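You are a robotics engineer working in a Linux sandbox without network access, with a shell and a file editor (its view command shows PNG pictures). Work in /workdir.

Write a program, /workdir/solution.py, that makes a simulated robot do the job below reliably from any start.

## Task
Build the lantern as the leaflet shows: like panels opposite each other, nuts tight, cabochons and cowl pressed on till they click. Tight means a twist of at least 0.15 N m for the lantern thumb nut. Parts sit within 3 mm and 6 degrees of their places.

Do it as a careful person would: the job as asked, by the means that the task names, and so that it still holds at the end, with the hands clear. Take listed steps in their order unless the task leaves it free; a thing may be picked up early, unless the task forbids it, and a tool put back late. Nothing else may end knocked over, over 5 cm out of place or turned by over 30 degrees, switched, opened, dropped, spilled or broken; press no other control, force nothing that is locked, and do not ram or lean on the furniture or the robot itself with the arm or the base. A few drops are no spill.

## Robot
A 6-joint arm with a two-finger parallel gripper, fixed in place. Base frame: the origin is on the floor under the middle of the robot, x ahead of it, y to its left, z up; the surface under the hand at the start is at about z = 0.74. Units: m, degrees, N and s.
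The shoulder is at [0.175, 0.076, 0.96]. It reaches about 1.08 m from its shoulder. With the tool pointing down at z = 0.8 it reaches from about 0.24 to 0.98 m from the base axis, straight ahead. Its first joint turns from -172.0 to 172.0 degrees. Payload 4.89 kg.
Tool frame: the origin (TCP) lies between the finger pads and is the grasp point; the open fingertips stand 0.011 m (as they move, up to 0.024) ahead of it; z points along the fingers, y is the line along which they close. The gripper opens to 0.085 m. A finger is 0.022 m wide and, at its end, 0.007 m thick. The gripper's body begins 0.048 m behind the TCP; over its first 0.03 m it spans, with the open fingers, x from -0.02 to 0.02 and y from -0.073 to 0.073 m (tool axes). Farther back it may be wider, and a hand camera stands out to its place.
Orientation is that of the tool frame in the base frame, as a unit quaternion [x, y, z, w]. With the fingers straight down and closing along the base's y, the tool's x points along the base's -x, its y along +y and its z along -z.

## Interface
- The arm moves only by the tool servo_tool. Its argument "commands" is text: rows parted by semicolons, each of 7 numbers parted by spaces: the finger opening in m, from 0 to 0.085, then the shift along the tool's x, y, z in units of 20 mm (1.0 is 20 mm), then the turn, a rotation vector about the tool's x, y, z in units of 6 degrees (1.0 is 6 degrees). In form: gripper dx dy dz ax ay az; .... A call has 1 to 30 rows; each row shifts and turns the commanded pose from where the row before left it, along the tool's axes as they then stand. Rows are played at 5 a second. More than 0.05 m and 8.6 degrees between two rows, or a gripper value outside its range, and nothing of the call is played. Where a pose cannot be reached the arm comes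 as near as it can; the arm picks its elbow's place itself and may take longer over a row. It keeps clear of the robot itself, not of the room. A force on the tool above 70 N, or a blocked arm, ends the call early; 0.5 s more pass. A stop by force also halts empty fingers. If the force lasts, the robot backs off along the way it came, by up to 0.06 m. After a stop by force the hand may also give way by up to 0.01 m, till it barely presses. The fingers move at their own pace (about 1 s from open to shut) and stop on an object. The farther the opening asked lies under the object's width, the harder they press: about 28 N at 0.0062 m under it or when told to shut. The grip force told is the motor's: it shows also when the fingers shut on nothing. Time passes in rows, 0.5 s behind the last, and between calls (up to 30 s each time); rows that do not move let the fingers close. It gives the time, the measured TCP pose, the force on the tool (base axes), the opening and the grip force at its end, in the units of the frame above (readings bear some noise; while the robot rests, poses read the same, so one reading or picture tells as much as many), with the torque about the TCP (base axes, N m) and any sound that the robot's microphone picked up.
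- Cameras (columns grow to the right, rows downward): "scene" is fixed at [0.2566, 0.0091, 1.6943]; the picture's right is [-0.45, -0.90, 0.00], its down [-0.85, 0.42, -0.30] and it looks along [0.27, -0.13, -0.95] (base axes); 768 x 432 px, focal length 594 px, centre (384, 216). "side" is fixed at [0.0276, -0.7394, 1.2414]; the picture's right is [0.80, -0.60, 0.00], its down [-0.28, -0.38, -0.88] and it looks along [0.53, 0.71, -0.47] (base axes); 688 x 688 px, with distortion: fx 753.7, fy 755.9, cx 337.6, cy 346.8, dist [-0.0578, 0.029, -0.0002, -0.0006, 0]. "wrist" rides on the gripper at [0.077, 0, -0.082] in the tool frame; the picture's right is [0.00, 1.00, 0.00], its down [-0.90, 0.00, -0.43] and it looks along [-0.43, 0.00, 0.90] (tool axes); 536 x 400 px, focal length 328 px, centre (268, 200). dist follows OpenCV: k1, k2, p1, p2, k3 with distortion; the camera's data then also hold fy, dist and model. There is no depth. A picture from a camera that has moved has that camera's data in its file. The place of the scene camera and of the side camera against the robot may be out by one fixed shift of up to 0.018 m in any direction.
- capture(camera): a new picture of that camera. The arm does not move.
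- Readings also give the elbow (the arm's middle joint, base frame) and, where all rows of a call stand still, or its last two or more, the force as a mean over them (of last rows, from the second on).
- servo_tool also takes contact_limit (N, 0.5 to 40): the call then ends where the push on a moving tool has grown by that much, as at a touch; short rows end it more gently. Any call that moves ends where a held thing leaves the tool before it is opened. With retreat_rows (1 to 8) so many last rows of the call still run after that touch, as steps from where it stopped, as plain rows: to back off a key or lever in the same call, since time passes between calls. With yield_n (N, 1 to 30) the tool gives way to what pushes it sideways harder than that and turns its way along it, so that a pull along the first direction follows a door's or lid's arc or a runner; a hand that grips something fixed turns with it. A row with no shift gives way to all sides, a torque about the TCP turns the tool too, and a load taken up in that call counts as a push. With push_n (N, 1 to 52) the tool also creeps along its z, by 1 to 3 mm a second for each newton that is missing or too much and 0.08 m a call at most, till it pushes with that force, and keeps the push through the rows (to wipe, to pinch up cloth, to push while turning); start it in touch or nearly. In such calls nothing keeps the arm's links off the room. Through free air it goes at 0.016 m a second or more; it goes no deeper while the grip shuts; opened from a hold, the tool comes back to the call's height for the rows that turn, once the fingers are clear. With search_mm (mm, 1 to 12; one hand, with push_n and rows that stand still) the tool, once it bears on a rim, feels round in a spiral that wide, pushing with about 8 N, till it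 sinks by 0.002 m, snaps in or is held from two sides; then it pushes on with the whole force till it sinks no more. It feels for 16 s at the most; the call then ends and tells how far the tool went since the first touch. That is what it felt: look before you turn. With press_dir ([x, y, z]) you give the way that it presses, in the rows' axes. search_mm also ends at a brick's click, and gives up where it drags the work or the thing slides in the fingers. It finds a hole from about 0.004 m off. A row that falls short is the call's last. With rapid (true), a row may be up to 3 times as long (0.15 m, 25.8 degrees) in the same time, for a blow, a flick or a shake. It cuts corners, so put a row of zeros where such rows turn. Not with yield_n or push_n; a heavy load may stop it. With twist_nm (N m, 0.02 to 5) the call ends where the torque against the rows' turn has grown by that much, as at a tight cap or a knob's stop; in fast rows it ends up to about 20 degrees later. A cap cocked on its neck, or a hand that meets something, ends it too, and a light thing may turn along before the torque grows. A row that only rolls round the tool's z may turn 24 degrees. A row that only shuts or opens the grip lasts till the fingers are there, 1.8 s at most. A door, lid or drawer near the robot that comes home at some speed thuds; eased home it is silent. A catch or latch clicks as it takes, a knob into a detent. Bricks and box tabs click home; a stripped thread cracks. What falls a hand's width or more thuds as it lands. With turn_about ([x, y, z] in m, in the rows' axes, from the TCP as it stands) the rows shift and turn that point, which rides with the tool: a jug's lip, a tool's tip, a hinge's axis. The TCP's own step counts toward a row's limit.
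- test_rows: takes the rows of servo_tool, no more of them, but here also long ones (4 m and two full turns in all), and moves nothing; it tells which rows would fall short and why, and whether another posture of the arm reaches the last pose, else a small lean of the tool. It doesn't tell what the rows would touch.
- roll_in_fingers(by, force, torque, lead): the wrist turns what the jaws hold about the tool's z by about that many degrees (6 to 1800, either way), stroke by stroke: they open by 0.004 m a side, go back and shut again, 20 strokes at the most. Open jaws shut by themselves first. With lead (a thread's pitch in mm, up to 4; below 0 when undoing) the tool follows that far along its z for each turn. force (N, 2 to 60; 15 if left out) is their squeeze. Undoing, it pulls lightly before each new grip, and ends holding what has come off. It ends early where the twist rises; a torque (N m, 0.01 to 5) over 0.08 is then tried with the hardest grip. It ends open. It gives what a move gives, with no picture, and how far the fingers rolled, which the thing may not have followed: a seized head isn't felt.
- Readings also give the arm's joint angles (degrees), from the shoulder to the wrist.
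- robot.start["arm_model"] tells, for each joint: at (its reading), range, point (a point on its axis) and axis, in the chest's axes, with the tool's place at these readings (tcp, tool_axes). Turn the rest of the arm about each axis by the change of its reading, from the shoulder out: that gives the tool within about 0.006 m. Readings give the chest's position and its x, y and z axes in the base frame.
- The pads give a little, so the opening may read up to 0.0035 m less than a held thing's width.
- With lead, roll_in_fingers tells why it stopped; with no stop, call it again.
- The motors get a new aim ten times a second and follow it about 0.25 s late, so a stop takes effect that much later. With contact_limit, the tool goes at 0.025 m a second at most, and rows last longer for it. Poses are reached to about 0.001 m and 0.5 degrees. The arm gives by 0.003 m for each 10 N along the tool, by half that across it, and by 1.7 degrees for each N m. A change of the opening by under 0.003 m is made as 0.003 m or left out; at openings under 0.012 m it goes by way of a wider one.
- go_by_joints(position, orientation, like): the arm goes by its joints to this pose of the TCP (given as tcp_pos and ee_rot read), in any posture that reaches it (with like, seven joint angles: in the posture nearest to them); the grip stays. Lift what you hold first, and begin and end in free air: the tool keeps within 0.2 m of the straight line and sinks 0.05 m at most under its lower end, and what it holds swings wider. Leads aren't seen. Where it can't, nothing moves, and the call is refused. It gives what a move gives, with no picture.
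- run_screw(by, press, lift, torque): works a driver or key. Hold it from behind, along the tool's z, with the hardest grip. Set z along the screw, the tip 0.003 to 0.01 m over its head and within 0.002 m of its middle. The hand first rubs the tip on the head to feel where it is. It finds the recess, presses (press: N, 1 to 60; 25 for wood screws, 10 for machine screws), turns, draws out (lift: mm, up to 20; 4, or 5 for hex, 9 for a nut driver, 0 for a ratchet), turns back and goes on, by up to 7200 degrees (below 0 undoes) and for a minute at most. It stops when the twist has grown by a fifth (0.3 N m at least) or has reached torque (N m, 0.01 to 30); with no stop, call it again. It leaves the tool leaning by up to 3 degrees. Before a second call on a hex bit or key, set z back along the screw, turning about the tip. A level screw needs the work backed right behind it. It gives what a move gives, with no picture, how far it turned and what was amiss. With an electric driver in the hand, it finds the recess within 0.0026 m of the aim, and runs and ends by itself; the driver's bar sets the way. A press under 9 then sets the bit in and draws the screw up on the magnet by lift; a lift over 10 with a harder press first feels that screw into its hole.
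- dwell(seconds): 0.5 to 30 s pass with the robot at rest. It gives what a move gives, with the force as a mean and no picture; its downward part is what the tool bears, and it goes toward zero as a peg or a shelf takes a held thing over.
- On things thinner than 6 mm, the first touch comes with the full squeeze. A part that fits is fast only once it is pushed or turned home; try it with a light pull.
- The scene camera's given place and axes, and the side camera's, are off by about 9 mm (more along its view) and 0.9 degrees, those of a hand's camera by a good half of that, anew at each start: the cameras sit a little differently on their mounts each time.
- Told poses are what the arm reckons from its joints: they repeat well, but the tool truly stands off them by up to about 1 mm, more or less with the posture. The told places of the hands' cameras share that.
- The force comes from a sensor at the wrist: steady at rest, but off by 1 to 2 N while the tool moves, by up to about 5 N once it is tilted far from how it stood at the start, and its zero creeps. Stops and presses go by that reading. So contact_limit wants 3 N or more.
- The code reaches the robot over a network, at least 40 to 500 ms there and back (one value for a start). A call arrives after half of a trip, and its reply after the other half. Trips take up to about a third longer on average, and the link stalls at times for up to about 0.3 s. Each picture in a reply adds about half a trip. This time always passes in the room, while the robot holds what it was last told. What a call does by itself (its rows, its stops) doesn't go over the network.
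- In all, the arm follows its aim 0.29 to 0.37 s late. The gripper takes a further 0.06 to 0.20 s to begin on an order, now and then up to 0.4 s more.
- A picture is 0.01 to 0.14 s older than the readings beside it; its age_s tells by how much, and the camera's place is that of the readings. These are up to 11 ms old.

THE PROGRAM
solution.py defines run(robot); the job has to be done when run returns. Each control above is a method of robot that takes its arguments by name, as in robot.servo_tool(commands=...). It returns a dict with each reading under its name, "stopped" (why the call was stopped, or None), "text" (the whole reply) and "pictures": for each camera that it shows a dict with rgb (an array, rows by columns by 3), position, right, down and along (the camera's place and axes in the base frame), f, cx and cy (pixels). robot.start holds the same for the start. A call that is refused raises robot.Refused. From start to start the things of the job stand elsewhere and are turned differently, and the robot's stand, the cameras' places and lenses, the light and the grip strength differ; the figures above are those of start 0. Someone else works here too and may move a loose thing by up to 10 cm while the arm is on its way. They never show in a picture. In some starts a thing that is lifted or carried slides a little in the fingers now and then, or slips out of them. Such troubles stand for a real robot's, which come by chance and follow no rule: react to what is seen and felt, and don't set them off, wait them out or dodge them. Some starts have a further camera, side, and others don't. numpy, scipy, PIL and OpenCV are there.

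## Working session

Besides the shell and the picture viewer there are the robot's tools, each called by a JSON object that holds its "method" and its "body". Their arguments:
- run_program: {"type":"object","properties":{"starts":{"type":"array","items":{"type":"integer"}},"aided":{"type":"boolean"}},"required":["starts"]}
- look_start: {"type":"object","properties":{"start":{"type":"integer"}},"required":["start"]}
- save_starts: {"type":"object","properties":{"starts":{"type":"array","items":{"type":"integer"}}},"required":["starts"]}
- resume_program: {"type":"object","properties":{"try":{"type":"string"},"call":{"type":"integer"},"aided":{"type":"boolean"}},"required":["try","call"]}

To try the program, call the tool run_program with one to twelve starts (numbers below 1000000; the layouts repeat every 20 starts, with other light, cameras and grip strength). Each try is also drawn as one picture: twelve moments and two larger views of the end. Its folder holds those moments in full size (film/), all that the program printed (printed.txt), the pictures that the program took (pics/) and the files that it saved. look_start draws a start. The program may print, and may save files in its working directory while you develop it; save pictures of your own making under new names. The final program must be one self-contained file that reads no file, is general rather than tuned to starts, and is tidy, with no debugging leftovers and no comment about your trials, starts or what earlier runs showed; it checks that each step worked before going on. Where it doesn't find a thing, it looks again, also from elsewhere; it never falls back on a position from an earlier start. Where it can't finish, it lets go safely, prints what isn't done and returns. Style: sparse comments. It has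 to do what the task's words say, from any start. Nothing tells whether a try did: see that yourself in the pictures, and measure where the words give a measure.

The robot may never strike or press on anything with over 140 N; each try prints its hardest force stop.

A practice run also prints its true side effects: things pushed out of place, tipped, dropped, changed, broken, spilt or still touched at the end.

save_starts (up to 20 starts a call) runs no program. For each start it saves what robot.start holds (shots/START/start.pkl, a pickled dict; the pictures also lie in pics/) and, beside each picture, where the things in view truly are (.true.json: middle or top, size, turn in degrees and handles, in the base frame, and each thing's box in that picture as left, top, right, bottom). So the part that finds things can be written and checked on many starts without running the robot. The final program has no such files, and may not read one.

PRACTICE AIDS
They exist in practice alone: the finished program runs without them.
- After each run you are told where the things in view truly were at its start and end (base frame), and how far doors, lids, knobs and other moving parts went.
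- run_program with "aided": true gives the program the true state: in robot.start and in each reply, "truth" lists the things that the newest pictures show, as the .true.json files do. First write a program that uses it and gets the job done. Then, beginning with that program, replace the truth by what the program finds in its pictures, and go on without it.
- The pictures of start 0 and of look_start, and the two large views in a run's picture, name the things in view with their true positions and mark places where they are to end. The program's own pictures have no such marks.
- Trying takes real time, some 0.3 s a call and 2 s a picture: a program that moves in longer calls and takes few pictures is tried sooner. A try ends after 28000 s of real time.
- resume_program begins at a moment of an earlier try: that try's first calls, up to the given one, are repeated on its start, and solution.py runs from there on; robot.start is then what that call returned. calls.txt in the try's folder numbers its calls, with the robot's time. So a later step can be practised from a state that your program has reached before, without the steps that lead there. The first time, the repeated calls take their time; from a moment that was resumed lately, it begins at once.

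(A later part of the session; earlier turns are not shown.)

```bash
cd /workdir/w; cat src/d_arm.py; cat src/z_dev.py; cat build.sh; cat x_drop.py
```

```text
# ---------------------------------------------------------------- the arm

GIVE = 0.4  # mm per N along the tool


class Setback(Exception):
    """A step did not work; it can be tried again."""


class Arm:
    """Moves the tool in the base frame, keeping track of the pose that it was last told."""

    def __init__(self, robot):
        self.robot = robot
        self.reading = robot.start
        self.mount, self.gains = np.zeros(6), np.ones(3)
        self.opening = min(85, self.width)
        self.clicked = False
        self.aim, self.aim_rot = self.pos, self.rot

    @property
    def pos(self):
        return 1000 * np.array(self.reading['tcp_pos'])

    @property
    def rot(self):
        return Rotation.from_quat(self.reading['ee_rot']).as_matrix()

    @property
    def width(self):
        return 1000 * self.reading['width']

    @property
    def force(self):
        return np.array(self.reading['ft_force'])

    def call(self, control, **arguments):
        try:
            return getattr(self.robot, control)(**arguments)
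        except self.robot.Refused as refusal:
            raise Setback(f'the robot refused: {refusal}') from refusal

    def commands(self, rows):
        return ';'.join(' '.join(f'{x:.5f}' for x in (self.opening / 1000, *row[:3] / 20, *row[3:] / 6)) for row in rows)

    def can_lower(self, pos, rot, *then):
        """Asks the robot whether it can bring the hand down to a pose and go on through further ones."""
        poses = [(self.aim, self.aim_rot), (np.array([500, 0, 1000]), DOWN), (pos + 160 * UP, tool(tool_yaw(rot))),
                 (pos + 160 * UP, rot), (pos, rot), *then]
        rows = [np.r_[(b - a) @ rot, turn_between(rot, new_rot)] for (a, rot), (b, new_rot) in zip(poses, poses[1:])]
        return 'short' not in self.call('test_rows', commands=self.commands(rows))['text']

    def play(self, rows, **options):
        """Plays rows of a shift and a turn, in the tool's axes. Returns why they were stopped, if they were."""
        for first in range(0, len(rows), 30):
            self.reading = self.call('servo_tool', commands=self.commands(rows[first:first + 30]), **options)
            heard = str(self.reading.get('heard'))
            self.clicked |= 'snap' in heard or 'click' in heard
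            log('  heard', heard) if heard != 'None' else 0
            if self.reading['stopped']:
                return self.reading['stopped']
        return None

    def follow(self, legs, rot=None, still=1, **options):
        """Goes through legs of a place and a row length; the turn to rot is spread over the longest leg."""
        starts = [self.aim] + [np.asarray(pos, float) for pos, _ in legs]
        longest = np.argmax(norm(np.diff(starts, axis=0)))
        rows, now = [], self.aim_rot
        for i, (pos, step) in enumerate(legs):
            shift, spin = pos - starts[i], np.zeros(3)
            if i == longest and rot is not None:
                spin = turn_between(now, rot)
            n = int(np.ceil(max(norm(shift) / step, norm(spin) / 8.4, 1) - 1e-6))
            for _ in range(n):
                rows.append(np.r_[shift @ now, spin] / n)
                now = now @ twist(spin / n)
        stopped = self.play(rows + [np.zeros(6)] * still, **options)
        if stopped and 'contact_limit' in options and rot is None:
            way = (starts[-1] - starts[0]) / (norm(starts[-1] - starts[0]) + 1e-9)
            self.aim = starts[0] + way * (way @ (self.pos - starts[0]))
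            if norm(self.aim - self.pos) > 3:
                self.take_up()
        elif stopped:
            self.take_up()
        else:
            self.aim, self.aim_rot = starts[-1], now
        return stopped

    def take_up(self):
        self.aim, self.aim_rot = self.pos, self.rot

    def move(self, pos, rot=None, step=45, **options):
        """A move through free air. Its last row is short, which makes it end true."""
        pos, start, start_rot = np.asarray(pos, float), self.aim, self.aim_rot
        for _ in range(2):
            way = pos - self.aim
            legs = [(pos - 2 * way / norm(way), step), (pos, step)] if norm(way) > 10 else [(pos, step)]
            stopped = self.follow(legs, rot, **options)
            if stopped:
                raise Setback(stopped)
            if norm(self.pos - pos) < 2.5:
                self.aim = (self.aim + self.pos) / 2
                self.aim_rot = self.aim_rot @ twist(turn_between(self.aim_rot, self.rot) / 2)
                return
            log('  MISSED', self.pos - pos, self.force)
            self.take_up()
            if norm(self.force) > 12:
                break
        # At the end of its reach the arm may be unable to go any way but back.
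        self.follow([(start, step)], start_rot)
        raise Setback('the arm did not get there')

    def creep(self, pos, rot=None):
        """A move near things, which ends at a touch."""
        self.move(pos, rot, step=12, contact_limit=8)

    def push(self, force, rows=np.zeros((6, 6)), **options):
        """Pushes along the fingers through the rows, then takes the load off the arm."""
        stopped = self.play([*rows, np.zeros(6), np.zeros(6)], push_n=force, **options)
        log('  pushed', force, options, self.pos - self.aim, self.force, 'snap' * self.clicked, (stopped or '')[:60])
        for _ in range(3):
            if self.force[2] > 4:
                self.play([np.r_[0, 0, -GIVE * (self.force[2] - 2), 0, 0, 0], np.zeros(6), np.zeros(6)])
        self.take_up()

    def swing(self, pos, rot):
        """Like move, but wide turns are made upright and never through the end of the last joint's range."""
        yaw, new_yaw = tool_yaw(self.aim_rot), tool_yaw(rot)
        if abs(new_yaw - yaw) > 20 and self.aim_rot[2, 2] > -0.9:
            self.move(self.aim, tool(yaw))
        if abs(new_yaw - yaw) > 170:
            self.move((self.aim + pos) / 2, tool((yaw + new_yaw) / 2))
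        if abs(new_yaw - yaw) > 20 and rot[2, 2] > -0.9:
            self.move(pos, tool(new_yaw))
        self.move(pos, rot)

    def set_opening(self, opening):
        self.opening = float(np.clip(opening, 0, 85))
        self.play([np.zeros(6)] * 2)

    def screw(self, torque):
        """Turns a nut down for a while. Returns whether the twist rose to the torque."""
        self.reading = self.call('roll_in_fingers', by=1440, force=15, torque=torque, lead=1.0)
        self.take_up()
        self.opening = min(85, self.width)
        log('  rolled', self.reading.get('fingers rolled'), self.reading['stopped'], self.pos, tool_angles(self.rot), self.reading['t'])
        return 'twist' in (self.reading['stopped'] or '')

    def look(self):
        picture = self.call('capture', camera='wrist')['pictures']['wrist']
        log('look', round(self.width, 1))
        return View(picture, self.mount, self.gains, Thing('hand', self.pos, self.rot, fingers(round(self.width))))


def tool_yaw(rot):
    return np.degrees(np.arctan2(-rot[0, 1], rot[1, 1]))


def tool_angles(rot):
    return np.degrees([np.arctan2(-rot[0, 1], rot[1, 1]), np.arctan2(rot[2, 0], -rot[2, 2])])


def wrist_fits(pos, rot, things):
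    """Whether the arm reaches a tool pose with its wrist's links clear of the things."""
    centre = pos - 242 * rot[:, 2]
    out = (centre - SHOULDER)[:2]
    bearing = np.arctan2(out[1], out[0]) - np.arcsin(134 / max(140, norm(out)))
    side = np.array([-np.sin(bearing), np.cos(bearing), 0])
    back = np.cross(side, rot[:, 2])
    if norm(back) < 0.35:
        return False
    back /= norm(back)
    links = centre + np.array([(0, 0), (100, 0), (100, -65), (100, -130)]) @ [back, side]
    roll = np.degrees(np.arctan2(back @ rot[:, 1], back @ rot[:, 0]))
    return (abs(roll) < 160 and abs(tool_yaw(rot) + np.degrees(-bearing)) < 180
            and 200 < norm(links[-1] - SHOULDER) < 790 and all(t.distance(links).min() > 62 for t in things))




def log(*a):
    np.set_printoptions(suppress=True, linewidth=200)
    with open('log.txt', 'a') as f:
        print(*[np.round(x, 2) if isinstance(x, (np.ndarray, np.floating, float)) else x for x in a], file=f)
#!/bin/bash
cd /workdir/w; cat src/*.py $1 > ../solution.py; cd ..; python -c "import solution" && wc -l solution.py; rm -rf __pycache__


def run(robot):
    B = Builder(robot); arm = B.arm
    rng = np.random.default_rng(int(abs(1e4 * np.sum(robot.start['tcp_pos']))) + int(robot.start['pictures']['wrist']['rgb'].sum()) % 1000)
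    state = dict(left=None, drops=0)
    play, lift = arm.play, B.lift

    def my_lift():
        if B.held.kind == 'panel' and state['drops'] < 11 - len(B.bench.fitted) - 1 + 2 * (len(B.bench.fitted) - 6) - 3 and not state.get(len(B.bench.fitted)):
            state[len(B.bench.fitted)] = True
            state['left'] = int(rng.integers(4, 19))
        lift()

    def my_play(rows, **options):
        if state['left'] is None:
            return play(rows, **options)
        if state['left'] >= len(rows):
            state['left'] -= len(rows)
            return play(rows, **options)
        n, state['left'] = state['left'], None
        rows = list(rows[:n + 3]) + [np.zeros(6)] * 2
        text = arm.commands(rows).split(';')
        text = [t if i < n else '0.014 ' + t.split(' ', 1)[1] for i, t in enumerate(text)]
        arm.reading = robot.servo_tool(commands=';'.join(text))
        arm.take_up(); arm.set_opening(0)
        state['drops'] += 1
        log('DROP', arm.pos, arm.reading['t'], arm.width)
        return 'dropped on purpose'

    def armed_lift():
        if B.held.kind == 'panel' and not state.get(len(B.bench.fitted)) and state['drops'] < 3:
            state[len(B.bench.fitted)] = True
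            state['left'] = int(rng.integers(4, 19))
        lift()

    arm.play, B.lift = my_play, armed_lift
    first = int(rng.integers(6, 9))
    for k in range(6, first):
        state[k] = True
    B.steps = B.steps[:10]
    for stage in (B.build, B.withdraw):
        try:
            stage()
        except Setback as setback:
            print('Stopped:', setback)
    print('left', len(B.steps), 'drops', state['drops'])
```

```bash
cd /workdir/w; sed -n 1,420p src/e_job.py
```

```text
# ---------------------------------------------------------------- the job

# width: between the pads; tips: the fingertips' height over the foot; waist: the height of the middle of the band
# that the pads hold; seat: the foot's height over the base plate; lead: how far over its seat it begins to go in;
# loose: how far over its seat it rests before it is fastened.
Fit = namedtuple('Fit', 'name width tips waist seat lead loose')
FITS = {'cup': Fit('candle cup', 44, 11.5, 15, 12, 10, 0),
        'light': Fit('tea light', 38, 9.5, 8, 24, 8, 0),
        'post': Fit('post', 16, 56, 66, -4, 103, 0),
        'panel': Fit('panel', 1.2, 57, 68, 0, 84, 0),
        'roof': Fit('roof', 42, 6, 14, 84, 15, 0),
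        'nut': Fit('thumb nut', 24, 2, 9, 86, 13, 6),
        'cabochon': Fit('cabochon', 16, 5.5, 7, 86.5, 4, 1.4),
        'cowl': Fit('cowl', 48, 3, 9.5, 101.2, 6.5, 1.4)}
# way: the TCP's places from under a panel's end up to the grip; raised: the panel's pose then.
Scoop = namedtuple('Scoop', 'way rot opening raised')
SYMMETRY = {'post': 90, 'panel': 180, 'roof': 90}
TILTS = (-55, 66)
TIGHT = 0.22  # N m
SLIDE = 26  # the most that a part can slide in the fingers and still be held
GRIPS = np.array([(aside, 0, depth) for depth in (10, 7, 5, 3.5, 2, 0.5) for aside in (0, -3.5, 3.5, -6.5, 6.5)])


def seat(kind, xy=(0, 0), yaw=0, metal=None):
    place = Thing(kind, [*xy, FITS[kind].seat], turn('z', yaw))
    place.metal = metal
    return place


def leaflet_steps():
    steps = [seat('cup'), seat('light')] + [seat('post', c * ROD_PITCH) for c in CORNERS]
    steps += [seat('panel', SIDES[i] * ROD_PITCH, 90 * (i + 1), ('brass', 'copper')[i % 2]) for i in (0, 2, 1, 3)]
    steps += [seat('roof')] + [seat('nut', CORNERS[i] * ROD_PITCH) for i in (0, 2, 1, 3)]
    return steps + [seat('cabochon', s * RING_PITCH) for s in SIDES] + [seat('cowl')]


class Builder:
    def __init__(self, robot):
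        self.arm = Arm(robot)
        self.bench = Bench()
        self.steps = leaflet_steps()
        self.held = self.held_width = self.taken_at = None
        self.last_seen, self.astray = np.zeros(3), False
        self.setbacks, self.snags = 0, []

    # ---- getting about

    def obstacles(self, than=None):
        return self.bench.others(than) + self.bench.scenery

    def target(self, place):
        return place.carried_by(self.bench.base.pos, self.bench.base.rot)

    def in_hand(self):
        return self.held.carried_by(self.arm.pos, self.arm.rot)

    def cruising_height(self, rot):
        """The TCP height at which the hand and what it holds pass over everything."""
        lowest = Thing('hand', np.zeros(3), rot, swept_hand(16, 85)).bottom
        if self.held:
            hanging = self.held.carried_by(np.zeros(3), rot)
            lowest = min(lowest, hanging.bottom - np.clip(hanging.top - lowest - 10, 0, 20))
        return max([t.top for t in self.bench.others()] + [self.bench.table]) + 14 - lowest

    def rise(self):
        arm = self.arm
        z = self.cruising_height(arm.aim_rot)
        if arm.aim[2] < z - 1:
            arm.move([*arm.aim[:2], z], step=25)

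    def travel(self, pos, rot):
        """Goes over the things to pos, or to above it if it lies too low."""
        arm = self.arm
        self.rise()
        z = max(self.cruising_height(rot), self.cruising_height(DOWN))
        if arm.aim[2] < z - 4:
            arm.move([*arm.aim[:2], z])
        halfway = (arm.aim + pos)[:2] / 2
        if norm(halfway) < BODY + 30 and norm((arm.aim - pos)[:2]) > 200:
            arm.move([*halfway * (BODY + 90) / norm(halfway), max(z, pos[2])])
        arm.swing(np.array([*pos[:2], max(z, pos[2])]), rot)

    def face(self, pos, rot):
        """Makes the turn to rot over the things, unless it is slight."""
        if abs(tool_yaw(rot) - tool_yaw(self.arm.aim_rot)) > 5:
            self.travel(pos, rot)

    def view_of(self, point, distance, yaw, tilt=0, aside=0):
        rot, scenery = tool(yaw, tilt), self.bench.scenery
        pos = point - rot @ (CAMERA_AT + distance * CAMERA_ALONG + [0, aside, 0])
        for _ in range(20):
            room = clearance(Thing('hand', pos, rot, swept_hand(85, 85)), scenery)
            if room > 25 and norm(pos[:2]) > BODY - 30 and wrist_fits(pos, rot, scenery):
                break
            pos[:2] += 15 * np.sign(500 - norm(pos[:2])) * pos[:2] / norm(pos[:2])
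        self.travel(pos, rot)
        return self.arm.look()

    def views_around(self, point, distance):
        self.arm.opening = 85
        yaws = (65, 0, -75) if tool_yaw(self.arm.aim_rot) > 0 else (-75, 0, 65)
        return [self.view_of(point, distance, yaw) for yaw in yaws]

    # ---- looking

    def sweep(self, shift):
        arm, views = self.arm, []
        arm.opening = 85
        height = self.bench.table + 340
        arm.move([*arm.aim[:2], height])
        stations = [(y + 45 * shift, (i + shift) % 2) for i, y in enumerate(range(-540, 200, 120))]
        for y, far in stations[::1 if arm.aim[1] < -200 else -1]:
            arm.swing(np.array([420 + 170 * far, y, height]), tool(0, 18 * far))
            views.append(arm.look())
        arm.gains[:] = white_balance(views)
        return views

    def find_base(self):
        for shift in range(3):
            views = self.sweep(shift)
            base = self.bench.find_base(views)
            if base:
                return base, views
        raise Setback('the lantern base was not found')

    def survey(self):
        bench = self.bench
        bench.base, views = self.find_base()
        bench.scenery = find_leaflet(views, bench.table)
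        views += [self.view_of(bench.base.pos + 30 * UP, *station) for station in (
            (270, 0, 20, 60), (230, 70, 0, -30), (230, 0, -14), (230, -80, 0, 30), (320, -110, 12))]
        bench.base = calibrate(bench.base, views)
        log('mount', self.arm.mount, bench.base.pos, heading(bench.base.rot))
        bench.table = bench.base.pos[2] - PLATE
        bench.scenery = find_leaflet(views, bench.table)
        bench.map_table(views)
        for kind in ('roof', 'post', 'panel', 'cowl', 'cup', 'light', 'nut', 'cabochon'):
            bench.take_stock(kind, views, self.missing(kind))
        posts = [t.pos for t in bench.loose if t.kind == 'post']
        if posts and bench.trays and self.missing('post') + self.missing('panel'):
            rack = min(bench.trays, key=lambda t: norm(t.pos - posts[0]))
            views = self.views_around(rack.pos + 30 * UP, 300)
            for kind in ('post', 'panel'):
                bench.take_stock(kind, views, self.missing(kind))

    def missing(self, kind):
        return sum(s.kind == kind for s in self.steps) - sum(t.kind == kind for t in self.bench.loose)

    def look_for(self, kind, views):
        known = len(self.bench.loose)
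        self.bench.take_stock(kind, views, self.missing(kind))
        for part in self.bench.loose[known:]:
            part.doubtful = kind == 'panel'

    def part_for(self, place):
        """The loose part to take next. Looks round where one went missing and, if none is known, all over the table."""
        bench, kind = self.bench, place.kind

        def rank(part):
            away = norm((part.middle - bench.base.pos)[:2])
            return away > 75, not (part.upright and self.grasps(part)), part.upright, part.metal != place.metal, away

        if self.astray and self.missing(kind):
            self.look_for(kind, self.views_around(np.array([*self.last_seen[:2], bench.table + TRAY]), 280))
        self.astray = False
        for shift in range(4):
            parts = [t for t in bench.loose if any((t.kind, t.metal) == (kind, s.metal) for s in self.steps if s.kind == kind)]
            if parts:
                return min(parts, key=rank)
            if shift < 3:
                views = self.sweep(shift)
                bench.map_table(views)
                self.look_for(kind, views)
        raise Setback(f'no {FITS[kind].name} was found')

    def track_lantern(self, views, others=()):
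        """Brings the lantern's pose up to date. Returns whether it is about where it was thought to be."""
        bench = self.bench
        whole = bench.whole()
        others = [*others, *bench.loose, *bench.trays]
        if sum(len(view.edges_of(whole, others)[0]) for view in views) < 150:
            return True
        seen = refine(whole, views, others, [1, 1, 0, 0, 0, 1], (4, 2.5, 1.5, 1.2))
        edges = scan(seen, views, others, np.zeros((1, 3)))[0][0]
        log('  lantern', seen.pos, heading(seen.rot), (seen.pos - whole.pos)[:2], round(wrap(heading(seen.rot) - heading(whole.rot)), 2), round(edges, 2))
        if edges > 0.36:
            bench.base = bench.base.at(seen.pos, seen.rot)
        return edges > 0.36

    def find_lantern(self):
        """Finds the lantern again after it has been moved."""
        bench, arm = self.bench, self.arm
        whole, shifts = bench.whole(), grid(120, 2.5)
        views = [self.view_of(whole.pos + 40 * UP, 380, yaw) for yaw in (-40, 0, 40)]
        others = [self.held.carried_by(view.hand.pos, view.hand.rot) for view in views if self.held]
        guesses = [whole.at(whole.pos, turn('z', a) @ whole.rot) for a in range(-45, 45, 3)]
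        best = max(((edges.max(), guess.at(guess.pos + shifts[edges.argmax()])) for guess in guesses
                    for edges in scan(guess, views, bench.loose + others, shifts)[:1]), key=lambda b: b[0])[1]
        bench.base = bench.base.at(best.pos, best.rot)
        if not self.track_lantern(views, others):
            bench.base = bench.base.at(whole.pos, whole.rot)
            raise Setback('the lantern was not found')

    def part_at(self, place, views):
        """The part that the views show at the place or a little over it, if any."""
        part, rises = self.target(place), np.arange(-1, min(FITS[place.kind].lead, SLIDE) + 2, 0.5)
        merits = merit(*scan(part, views, self.bench.others(), rises[:, None] * UP)[:2]) - 0.002 * rises
        log('  in place', rises[merits.argmax()], round(merits.max(), 2), round(merits[2], 2))
        return part.at(part.pos + rises[merits.argmax()] * UP) if merits.max() > 0.3 else None

    def inspect(self, place):
        """Looks at the place from one side, and from all round if that leaves a doubt."""
        arm, target = self.arm, self.target(place)
        arm.opening = max(arm.opening, 60)
        rot = tool(tool_yaw(arm.aim_rot))
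        self.travel([*target.pos[:2], target.top + 75] + rot @ [10, 45, 0], rot)
        views = [arm.look()]
        part = self.part_at(place, views) if self.track_lantern(views, [target]) else None
        if part and self.is_seated(part, place):
            return part
        views = self.views_around(target.middle, 220)
        if not self.track_lantern(views):
            self.find_lantern()
        return self.part_at(place, views)

    def is_seated(self, part, place):
        return part.pos[2] - self.target(place).pos[2] < (4 if part.kind == 'panel' else 2.5)

    def confirm(self, part, views):
        """Brings a loose part's pose up to date."""
        bench = self.bench
        others = bench.others(part)
        guesses = [part.at(part.pos, turn('z', a) @ part.rot) for a in (range(-24, 25, 6) if part.kind == 'post' else [0])]
        seen = bench.settle(best_of(guesses, views, others, grid(4, 0.8))[0], views, others)
        good = min(score(seen, [view], others) for view in views)
        log('  confirm', part.kind, seen.pos, seen.pos - part.pos, round(seen.tilt, 1), round(wrap(heading(seen.rot), 90), 1), round(good, 2))
        if good < LIKELY:
            self.lose(part, 'is not where it was')
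        if part in bench.loose:
            seen = bench.way_up(seen, views, others)
        part.pos, part.rot = seen.pos, seen.rot
        if not part.upright:
            raise Setback(f'the {FITS[part.kind].name} does not stand upright')

    def miss(self, part):
        """Notes that the part has to be looked for again, around where it was."""
        if part in self.bench.loose:
            self.bench.loose.remove(part)
        self.last_seen, self.astray = part.pos, True

    def lose(self, part, why):
        self.miss(part)
        raise Setback(f'the {FITS[part.kind].name} {why}')

    # ---- taking

    def grasps(self, part, views=()):
        """Ways to take an upright part from above, as the hand's pose and opening, best first."""
        fit = FITS[part.kind]
        if part.kind in TALL:
            yaws, waist = wrap(heading(part.rot) + np.arange(0, 360, SYMMETRY[part.kind])), 5
        elif part.kind == 'roof':
            # The collar has twelve flats.
            yaws, waist = wrap(heading(part.rot) + np.arange(15, 360, 30)), fit.waist
        else:
            yaws, waist = range(-165, 166, 15), fit.waist
        tips = max([part.pos[2] + fit.tips] + [t.top + 1.6 for t in self.bench.trays if t.distance(part.pos[None])[0] < 2])
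        pos = np.array([*part.world(waist * UP)[:2], tips + tip_reach(fit.width)])
        obstacles = [t for t in self.obstacles(part) if t.top > tips - 1]
        found = []
        for yaw, spare in product(yaws, (12,) if part.kind == 'panel' else (12, 6)):
            rot = tool(yaw)
            lean = abs(part.rot[:, 2] @ rot) * (part.top - part.pos[2])
            opening = round(fit.width + spare + 2 * lean[1])
            room = clearance(Thing('hand', pos, rot, swept_hand(fit.width, opening)), obstacles)
            if room > 1 and wrist_fits(pos, rot, self.bench.scenery):
                cost = abs(yaw - wrap(heading(self.bench.base.rot), 90)) / 30 - min(room, 7) - spare / 5 + lean[0]
                pads = [(x, side * (opening / 2 + y), tip_reach(fit.width))
                        for x in (-10, -5, 0, 5, 10) for y in (0, 4, 8) for side in (1, -1)]
                cost += 25 * clutter(pos + np.array(pads) @ rot.T, views, [part]) * (part.kind not in (*TALL, 'roof'))
                cost += 12 * sum(norm(pos - at) < 10 and abs(rot[:, 1] @ axes[:, 1]) > 0.8 for at, axes in self.snags)
                found.append((cost, pos, rot, opening))
        return [g[1:] for g in sorted(found, key=lambda g: g[0])]

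    def close_on(self, part, pos, width, tolerance):
        """Lowers the open hand from just over a part to pos and grips."""
        arm, opening = self.arm, self.arm.opening
        if arm.follow([(pos + 5 * UP, 5), (pos, 2.5)], contact_limit=6):
            self.snags.append((pos, arm.aim_rot))
            self.lose(part, 'was in the way of the fingers')
        log('  at grasp', arm.pos - pos, tool_angles(arm.rot), opening)
        arm.set_opening(width - 16)
        if not max(0.5, width - 3 * tolerance) < arm.width < width + tolerance:
            log('  width', arm.width)
            arm.set_opening(opening)
            self.lose(part, 'did not come between the fingers')
        self.held, self.held_width = part.seen_from(arm.pos, arm.rot), arm.width
        self.taken_at = pos, arm.aim_rot
        if part in self.bench.loose:
            self.bench.loose.remove(part)

    def pick(self, part):
        arm, fit, views = self.arm, FITS[part.kind], []

        def plan():
            grasps = self.grasps(part, views[:1])
            if not grasps:
                raise Setback(f'there is no room to take the {fit.name}')
            arm.opening = grasps[0][2]
            return grasps[0][:2]

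        pos, rot = plan()
        above = part.top + 10 + tip_reach(fit.width)
        # A panel seen edge on tells little, so it is looked at from either side.
        for station in [(20, 55, 0), (20, -55, 0)] if part.kind == 'panel' else [(0, 0, -70)]:
            self.travel(pos + rot @ station, rot)
            views.append(arm.look())
        self.confirm(part, views)
        pos, rot = plan()
        if part.kind == 'panel':
            self.travel(pos, rot)
        else:
            self.face(pos, rot)
            arm.creep([*pos[:2], above], rot)
            self.confirm(part, views + [arm.look()])
            pos, rot = plan()
            self.face(pos, rot)
        arm.creep([*pos[:2], above - 4], rot)
        self.close_on(part, pos, fit.width, 1.3)
        self.square_up()

    def square_up(self):
        """The closing pads centre a part and set its faces along them."""
        part = self.held
        x = part.world(FITS[part.kind].waist * UP)[0]
        self.held = part.at([x, 0, part.pos[2]], DOWN @ turn('z', heading(DOWN @ part.rot) * (part.kind == 'roof')))
        log('  held', self.held.pos, self.arm.width, self.arm.reading['grasp_force'])

    def lift(self):
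        self.arm.move(self.arm.aim + 14 * UP, step=5, contact_limit=12)
        self.rise()

    def holding(self):
        return self.held is not None and max(0.5, self.held_width - 6, self.arm.opening) < self.arm.width < self.held_width + 4

    def check_hold(self, view):
        """Finds out whether the held part is still there, and how far it has slid."""
        if not self.holding():
            self.lose(self.in_hand(), 'left the fingers')
        if self.held.kind == 'panel':
            return
        part, others, slides = self.in_hand(), self.bench.others(), np.arange(-3, SLIDE, 0.5)
        if part.kind == 'roof':
            guesses = [part.at(part.pos, turn('z', a) @ part.rot) for a in range(-16, 17, 2)]
            part = best_of(guesses, [view], others, -slides[:, None] * UP)[0]
            part = refine(part, [view], others, [0.5, 0.5, 2, 0, 0, 2], (4, 2.5, 1.5, 1.2))
            log('  hold roof', part.pos - self.in_hand().pos, heading(part.rot @ self.in_hand().rot.T), score(part, [view], others))
        else:
            edges = scan(part, [view], others, -slides[:, None] * UP)[0]
            slide = slides[edges.argmax()]
            log('  hold', round(edges[6], 2), slide, round(edges.max(), 2))
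            if abs(slide) > 1.6 and edges.max() > edges[slides == 0][0] + 0.05:
                part = refine(part.at(part.pos - slide * UP), [view], others, [0.1, 0.1, 2, 0, 0, 0])
                log('  SLID', part.pos - self.in_hand().pos)
        self.held = part.seen_from(self.arm.pos, self.arm.rot)

    def let_go(self):
        arm = self.arm
        if arm.opening < arm.width + 1:
            arm.set_opening(arm.width + 9)
        self.held = None
        arm.move(arm.aim + 30 * UP, step=10)

    def set_down(self, pos, rot):
        arm = self.arm
        self.travel(pos, rot)
        arm.follow([(pos + 8 * UP, 5), (pos - 3 * UP, 1.5)], contact_limit=4)
        self.miss(self.in_hand())
        log('  set down', self.last_seen, tool_angles(rot), arm.pos - pos, arm.width)
        self.let_go()

    # ---- parts that lie badly

    def turns(self, part):
        """Ways to hold and turn a part, as the hand's yaw and its tilt before and after, best first."""
        axis, options = part.rot[:, 2], []
        rests = [t for t in (0, *LOOKS[part.kind][2]) if t == 0 or t < part.tilt - 15]
        first, step = (heading(part.rot), 90) if part.kind in TALL else (np.degrees(np.arctan2(axis[1], axis[0])), 15)
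        for yaw in wrap(first + np.arange(0, 360, step)):
            across = tool(yaw)[:, 1]
            askew = np.degrees(np.arcsin(min(1, abs(across @ axis))))
            lean = np.degrees(np.arctan2(np.cross(UP, axis) @ across, axis[2]))
            tilts = {*range(-54, 64, 9), TILTS[1], np.clip(round(lean), *TILTS)}
            ends = {*tilts, *np.clip([round(tilt - lean) for tilt in tilts], *TILTS)}
            for tilt, end in product(tilts, ends):
                costs = [200 + min(askew, 90 - askew) / 3] if end == tilt else []
                for rest in rests if askew < 7 else []:
                    short = abs(abs(wrap(lean + end - tilt)) - rest)
                    # The cup can't stand on its peg, so it has to come upright in an upright hand.
                    if part.kind == 'cup' and rest == 0 and (end or short > 4):
                        continue
                    if short < (4 if part.kind == 'post' else 18):
                        costs.append(rest + short)
                if costs:
                    options.append((min(costs) + abs(tilt) / 8 + abs(end) / 8 + abs(yaw) / 30, yaw, tilt, end))
        return [option[1:] for option in sorted(options)]

    def turning_grasps(self, part):
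        """Ways to take a part that is tipped or hemmed in, with the tilt at which to set it down, best first."""
        waist, obstacles = part.world(FITS[part.kind].waist * UP), self.obstacles(part) + [self.bench.top()]
        for yaw, tilt, end in self.turns(part):
            rot, after = tool(yaw, tilt), tool(0, end)
            span = (part.world(part.shape.corners) - waist) @ rot[:, 1]
            width = round(np.ptp(span))
            if width > 76 or not wrist_fits(waist, rot, obstacles):
                continue
            middle = waist + rot @ [0, (span.max() + span.min()) / 2, -tip_reach(width)]
            hand = Thing('hand', middle, rot, swept_hand(width, width + 8))
            turned = part.seen_from(middle, rot).carried_by(middle, after)
            # The fingers have to stay off the table, both in taking the part and in setting it down.
```

```bash
cd /workdir/w; sed -n 420,800p src/e_job.py
```

```text
            # The fingers have to stay off the table, both in taking the part and in setting it down.
            gaps = np.minimum(hand.bottom - part.bottom + GRIPS @ rot[2],
                              hand.at(middle, after).bottom - turned.bottom + GRIPS @ after[2])
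            for shift in GRIPS[gaps > 1] if (gaps > 1).any() and clearance(hand, obstacles) > -6 else []:
                pos = middle + rot @ shift
                if clearance(hand.at(pos), obstacles) > 1:
                    log('  turning', round(part.tilt), yaw, tilt, end, shift, width)
                    if self.arm.can_lower(pos, rot):
                        yield pos, rot, width, end
                    break

    def free_spot(self, tilt):
        """The hand's pose that sets the held part down on a bare piece of the table."""
        bench, margin = self.bench, self.held.shape.reach + 38
        # A part that stays tipped is best taken again when it lies crosswise.
        yaws = sorted(range(-120, 121, 30), key=lambda yaw: abs(yaw) / 200 + abs(tool(yaw, tilt) @ self.held.rot)[0, 2])
        cells = FIELD[::8, ::8][bench.elbow_room[::8, ::8] > margin]
        for xy in cells[np.argsort(norm(cells - self.arm.aim[:2]) + abs(norm(cells) - 520))]:
            if any(t.distance(np.array([[*xy, t.bottom + 4]]))[0] < margin for t in self.obstacles()):
                continue
            for yaw in yaws:
                rot = tool(yaw, tilt)
                part = self.held.carried_by(np.zeros(3), rot)
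                pos = np.array([*(xy - part.middle[:2]), bench.table - part.bottom])
                behind = pos[:2] - np.outer([70, 140, 210], rot[:2, 2])
                if (bench.elbow_room[cell_of(behind)].min() > 25
                        and wrist_fits(pos, rot, self.obstacles() + [self.bench.top()])
                        and clearance(Thing('hand', pos, rot, swept_hand(16, 85)), self.obstacles()) > 12
                        and self.arm.can_lower(pos, rot)):
                    return pos, rot
        raise Setback('there is no free spot on the table')

    def close_look(self, part):
        """The part as it shows from near by and from three sides."""
        bench = self.bench
        views = self.views_around(part.middle, 200)
        bench.loose.remove(part)
        seen, good = bench.identify(part.kind, part.middle[:2], views, bench.others(), 14 if part.kind == 'panel' else 6)
        log('  close look', seen and seen.middle, seen and seen.tilt, seen and seen.rot[2], good)
        if good < LIKELY:
            self.lose(part, 'is not where it was')
        seen = foot_towards(seen, self.last_seen)
        seen.metal = metal_of(seen, views, bench.others()) if part.kind == 'panel' else None
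        bench.loose.append(seen)
        return seen

    def stand_up(self, part):
        """Moves a part to a free spot, turned as near to upright as one grip allows. An upright cup is kept in hand."""
        arm = self.arm
        # After a setback another grasp is tried.
        grasps = list(islice(self.turning_grasps(part), self.setbacks + 1))
        if not grasps:
            raise Setback(f'there is no room to take the {FITS[part.kind].name}')
        pos, rot, width, end = grasps[-1]
        arm.opening = width + 8
        self.travel(pos, rot)
        arm.creep(pos + (part.top - part.bottom + 8) * UP, rot)
        self.close_on(part, pos, width, 4)
        if part.kind == 'cup' and self.held.carried_by(pos, DOWN).tilt < 8:
            self.square_up()
        else:
            self.lift()
            self.set_down(*self.free_spot(end))

    # ---- fallen panels

    def face_grasps(self, panel, obstacles):
        """Ways to take a panel by its faces at an end, which the lower finger raises till the panel lies along the pads."""
        ends = [p.spun('z', 180 * (p.rot[2, 1] < 0)) for p in (panel, panel.spun('x', 180))]
        for rise, depth, end in product((0, 15, 30, 45), (22, 13, 10), ends):
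            stages = [end.at(end.pos, end.rot @ turn('x', -a)) for a in range(0, rise + 1, 5)]
            raised, opening = stages[-1], round(14 + depth * np.tan(np.radians(rise)))
            if raised.tilt > 50:
                continue
            grips = [stage.world(LENGTH * UP) + (tip_reach(opening) - depth) * raised.rot[:, 2] for stage in stages]
            way = [grip + (opening / 2 - 2) * (rise > 0) * raised.rot[:, 1] for grip in grips] + grips[-1:]
            for rot in sorted((raised.rot @ turn('z', a) @ DOWN for a in (0, 180)), key=lambda r: abs(tool_yaw(r))):
                poses = [(way[0], rot), (way[-1], rot)]
                poses += [(raised.pos + (FITS['panel'].tips + tip_reach(0)) * UP, tool(tool_yaw(rot)))] * (rise > 0)
                hands = [Thing('hand', *pose, swept_hand(opening, opening)) for pose in poses]
                if (all(wrist_fits(*pose, obstacles) and clearance(hand, obstacles) > 0.5 for pose, hand in zip(poses, hands))
                        and self.arm.can_lower(way[0] - 40 * rot[:, 2], rot, *poses)):
                    yield Scoop(way, rot, opening, raised)

    def scoop(self, panel, way, rot, opening, raised):
        arm = self.arm
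        arm.opening = opening
        log('  scoop', way[0], len(way), tool_yaw(rot), opening, raised.tilt)
        self.travel(way[0] - 32 * rot[:, 2], rot)
        arm.creep(way[0] - 32 * rot[:, 2], rot)
        blocked = arm.follow([(way[0], 3)], contact_limit=5) or arm.follow([(pos, 10) for pos in way[:-1]])
        if not blocked:
            arm.opening = 0
            arm.follow([(way[-1], 5)], still=4)
        log('  scooped', blocked, arm.width, arm.force, arm.pos - way[-1])
        if not 0.5 < arm.width < 3:
            arm.set_opening(opening)
            arm.move(arm.aim - 32 * rot[:, 2], step=8)
            self.lose(panel, 'did not come between the fingers')
        self.bench.loose.remove(panel)
        self.held, self.held_width, self.taken_at = raised.seen_from(way[-1], rot), arm.width, (way[-1], rot)
        self.square_up()
        if len(way) > 2:
            self.regrip(Thing('panel', raised.pos, turn('z', tool_yaw(rot))))

    def regrip(self, panel):
        """A raised panel is held only by its very end, so it is stood on its foot and taken again farther down."""
        arm, fit, rot = self.arm, FITS['panel'], panel.rot @ DOWN
        pos = panel.pos + (fit.tips + tip_reach(fit.width)) * UP
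        arm.move(arm.aim + 20 * UP, step=6)
        arm.move(pos + (LENGTH - fit.tips + 8) * UP, rot)
        arm.follow([(pos, 1.5)], contact_limit=3)
        log('  stood', arm.pos - pos, arm.force, arm.width)
        if not self.holding():
            self.lose(panel, 'left the fingers')
        arm.set_opening(13)
        self.held = None
        self.close_on(panel, pos, fit.width, 1.3)
        self.square_up()

    def support_of(self, panel):
        """The tray on to which the panel can be pressed flat, or else the table."""
        bench = self.bench
        for tray in sorted(bench.trays, key=lambda t: -t.pos[2]):
            if panel.top > tray.pos[2] - 2 and depth_in(footprint([tray], 0))[cell_of(panel.world(PRESS_POINTS)[:, :2])].max() > 8:
                return tray
        if not bench.front:
            stations = ((300, 90), (0, 90), (-350, -90))
            bench.map_front([self.view_of(np.array([BODY + 60, y, bench.table]), 420, yaw) for y, yaw in stations])
        log('  front', bench.front)
        return bench.top()

    def plan_slide(self, panel, support):
        """The point at which to press on the panel, and its poses till it lies flat or, if it does, to an edge."""
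        bench, level = self.bench, support.pos[2]
        obstacles = self.obstacles(panel) + [bench.top()]
        ground, blocked = footprint([support], 0), footprint(obstacles, level + 2)
        if support.kind == 'table':
            blocked |= depth_in((bench.elbow_room == 0) & (depth_in(ground) > 8)) > 4
        footing = depth_in(ground & ~blocked & (norm(FIELD) > BODY - 15))
        scoops = {pose: scoop for pose in overhangs(support) if norm(pose[:2] - panel.middle[:2]) > 20
                  for scoop in islice(self.face_grasps(flat_panel(*pose, level), obstacles), 1)}
        if not scoops:
            raise Setback('there is no edge to slide the panel to')
        # A goal is the better, the more others lie beside it, and with bare table under the hand.
        goals = {pose: 15 * (7 - (norm(np.array([*scoops]) - pose) < 50).sum())
                 + 30 * (bench.elbow_room[cell_of((way[0] - 150 * rot[:, 2])[:2])] < 30)
                 for pose, (way, rot, _, _) in scoops.items()}
        along = panel.rot if abs(panel.rot[2, 0]) < abs(panel.rot[2, 2]) else panel.rot @ turn('y', 90)
        yaw = heading(along) + 90 * (along is panel.rot)
        path, costs = slide_path(np.array([*panel.middle[:2], yaw]), goals, blocked, footing)
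        points = panel.world(PRESS_POINTS)
        press = points[np.argmax(footing[cell_of(points[:, :2])].clip(0, 15) - 0.15 * points[:, 2] - 0.05 * norm(points - panel.middle))]
        flat = abs(panel.rot[2, 1]) > 0.995 and norm(press - panel.middle) < 1
        log('  plan', support.kind, level, flat, len(goals), press, path[0], path[-1], costs.round())
        return press, path if flat else path[:np.argmax(costs < 5) + 4], flat

    def slide(self, panel):
        """Drags a fallen panel with the fingertips."""
        arm, support = self.arm, self.support_of(panel)
        press, path, flat = self.plan_slide(panel, support)
        level, opening = support.pos[2], 44 if flat else 16
        obstacles = [t for t in self.obstacles(panel) if t.top > level + 2]
        spins = path[:, 2] - path[0, 2]
        places = [[x, y, level + tip_reach(opening)] + turn('z', spin) @ ((press - panel.middle) * [1, 1, 0])
                  for (x, y, _), spin in zip(path, spins)]

        def is_clear(pose):
            return wrist_fits(*pose, self.bench.scenery) and clearance(Thing('hand', *pose, swept_hand(opening, opening)), obstacles) > 3

        poses = max((list(takewhile(is_clear, zip(places, map(tool, yaw + spins))))
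                     for yaw in sorted(range(-150, 151, 15), key=lambda yaw: abs(yaw + spins[-1] / 2))), key=len)
        log('  slide', len(poses), len(path), poses and tool_yaw(poses[0][1]))
        if len(poses) < 2:
            raise Setback('there is no room to slide the panel')
        pos, rot = poses[0]
        arm.opening = opening
        self.travel(pos, rot)
        arm.creep(pos + (panel.top - level + 8) * UP, rot)
        arm.follow([(pos - 3 * UP, 1.5)], contact_limit=4)
        arm.push(6, [np.r_[(b - a) @ axes, 0, 0, -spin] for (a, axes), (b, _), spin in zip(poses, poses[1:], np.diff(spins))])
        moved = flat_panel(*path[len(poses) - 1], level)
        panel.pos, panel.rot = moved.pos, moved.rot
        arm.move(arm.aim + 20 * UP, step=10)

    def retrieve(self, panel):
        """Takes a fallen panel by its faces or, if it offers no end, slides it so that it will."""
        scoop = next(self.face_grasps(panel, self.obstacles(panel) + [self.bench.top()]), None)
        if scoop:
            self.scoop(panel, *scoop)
        else:
            self.slide(panel)

    def fetch(self):
        """Takes a part for the next step. The panels may go in in any order, so the one taken decides the place."""
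        place = self.steps[0]
        for _ in range(8):
            part = self.part_for(place)
            if part.doubtful or not (part.upright and self.grasps(part)):
                part = self.close_look(part)
            if part.upright and self.grasps(part):
                self.pick(part)
            elif part.kind == 'panel':
                self.retrieve(part)
            else:
                self.stand_up(part)
            if self.held:
                place = next((s for s in self.steps if (s.kind, s.metal) == (part.kind, part.metal)), place)
                self.steps.sort(key=lambda step: step is not place)
                return self.lift()
        raise Setback(f'the {FITS[place.kind].name} would not stand upright')

    # ---- putting in

    def pose_for(self, place):
        """The hand's pose that puts the held part at its place."""
        target, width = self.target(place), FITS[place.kind].width
        if place.kind in SYMMETRY:
            yaws = tool_yaw(target.rot @ self.held.rot.T) + np.arange(0, 360, SYMMETRY[place.kind])
        else:
            yaws = heading(target.rot) + np.arange(0, 360, 45)
        found = []
        for yaw in wrap(yaws):
            rot = tool(yaw)
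            pos = target.pos - rot @ self.held.pos
            hand = Thing('hand', pos, rot, swept_hand(width, width + 9))
            room = clearance(hand, [t for t in self.obstacles() if t.top > hand.bottom - 1])
            cost = abs(yaw - tool_yaw(self.arm.aim_rot)) / 45 + abs(yaw) / 90 - min(room, 10)
            found.append((cost + 50 * (not wrist_fits(pos, rot, self.bench.scenery)), pos, rot))
        return min(found, key=lambda f: f[0])[1:]

    def height_over(self, place):
        return self.in_hand().pos[2] - self.target(place).pos[2]

    def bring(self, place):
        """Brings the held part to just over its place."""
        arm, fit = self.arm, FITS[place.kind]
        for _ in range(3):
            pos, rot = self.pose_for(place)
            self.travel(pos + (fit.lead + 23) * UP, rot)
            view = arm.look()
            self.check_hold(view)
            if self.track_lantern([view], [self.in_hand()]):
                break
            self.find_lantern()
        pos, rot = self.pose_for(place)
        self.face(pos, rot)
        arm.creep(pos + (fit.lead + (24 if place.kind == 'panel' else 6)) * UP, rot)
        log('  over', arm.pos - pos, tool_angles(rot))

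    def lower(self, place):
        """Lowers the held part till it touches, slowly where it goes in and where it comes to rest."""
        arm, fit = self.arm, FITS[place.kind]
        last = height = self.height_over(place)
        legs, end, xy = [], fit.loose - 3, arm.aim[:2]
        for z, step in ((fit.lead + 3, 3), (fit.lead - 5, 1.5), (fit.loose + 7, 5), (end, 1.5)):
            if max(z, end) < last - 0.5:
                last = max(z, end)
                legs.append((np.array([*xy, arm.pos[2] - height + last]), step))
        stopped = arm.follow(legs, contact_limit=6) if legs else None
        log('  lowered', round(self.height_over(place), 1), arm.pos[:2] - xy, arm.force, (stopped or '')[:50])

    def has_arrived(self, place):
        fit = FITS[place.kind]
        if not self.holding():
            self.lose(self.in_hand(), 'left the fingers')
        if self.height_over(place) > fit.loose + 1.8:
            self.check_hold(self.arm.look())
        return self.height_over(place) < fit.loose + 1.8

    def insert(self, place):
        for _ in range(3):
            self.lower(place)
            # How far a panel has slid can't be seen in the hand; it is judged once the hand is off it.
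            if self.has_arrived(place) or place.kind == 'panel' and self.height_over(place) < SLIDE and not self.setbacks:
                return
            self.arm.push(8, search_mm=3)
        if not self.has_arrived(place) and not (place.kind == 'panel' and self.height_over(place) < SLIDE):
            raise Setback(f'the {FITS[place.kind].name} did not go in')

    def tighten(self):
        if not any(self.arm.screw(TIGHT) for _ in range(4)):
            raise Setback('the thumb nut did not come tight')

    def press(self, place):
        """Presses the part in the grip and, if it doesn't click so, with the shut fingertips on its top."""
        arm, part = self.arm, self.in_hand()
        arm.push(17)
        if arm.clicked:
            return
        self.let_go()
        touch = np.array([*part.pos[:2], part.top + tip_reach(0)])
        arm.move(touch + 7 * UP)
        arm.set_opening(0)
        arm.follow([(touch - 4 * UP, 1.5)], contact_limit=5)
        for force in (15, 21, 30):
            arm.push(force)
            if arm.clicked:
                return
        raise Setback(f'the {FITS[place.kind].name} did not click')

    # ---- the whole

    def recover(self):
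        """Backs the hand out. A part that turns out to be stuck is let go, not pulled."""
        arm = self.arm
        if self.held and not self.holding():
            self.miss(self.in_hand())
            self.held = None
        arm.move(arm.aim + 3 * UP)
        if arm.follow([(arm.aim + 15 * UP, 3)], contact_limit=8) and self.held:
            self.let_go()
        self.rise()

    def fit(self):
        """Does the next step. After a setback it goes on from whatever it then finds at the place."""
        self.setbacks, self.arm.clicked = 0, False
        tried = fastened = upset = False
        for _ in range(9):
            place = self.steps[0]
            try:
                if upset:
                    self.recover()
                    upset = False
                part = self.inspect(place) if tried and not self.held else None
                if part and self.is_seated(part, place) and (fastened or not FITS[place.kind].loose):
                    return
                if part:
                    self.pick(part)
                else:
                    if tried and not self.held:
                        self.miss(self.target(place))
                        tried = False
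                    if not self.held:
                        self.fetch()
                        place = self.steps[0]
                    self.bring(place)
                tried, fastened = True, False
                self.insert(place)
                if place.kind == 'nut':
                    self.tighten()
                elif FITS[place.kind].loose:
                    self.press(place)
                fastened = True
                self.let_go()
            except Setback as setback:
                print('Setback:', setback)
                log('SETBACK', setback, self.arm.reading['t'], self.arm.pos, self.arm.width)
                self.setbacks += 1
                upset = True
        raise Setback(f'the {FITS[place.kind].name} could not be fitted')

    def build(self):
        self.survey()
        while self.steps:
            log('==', self.steps[0].kind, self.arm.reading['t'])
            self.fit()
            self.bench.fitted.append(self.steps.pop(0))

    def withdraw(self):
        """Puts a held part back where it was taken and clears the hand."""
        self.recover()
        if self.held:
            self.set_down(*self.taken_at)
        self.rise()


def run(robot):
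    builder = Builder(robot)
    for stage in (builder.build, builder.withdraw):
        try:
            stage()
        except Setback as setback:
            print('Stopped:', setback)
    left = [FITS[step.kind].name for step in builder.steps]
    print('Not fitted: ' + ', '.join(left) if left else 'The lantern is built.')
```

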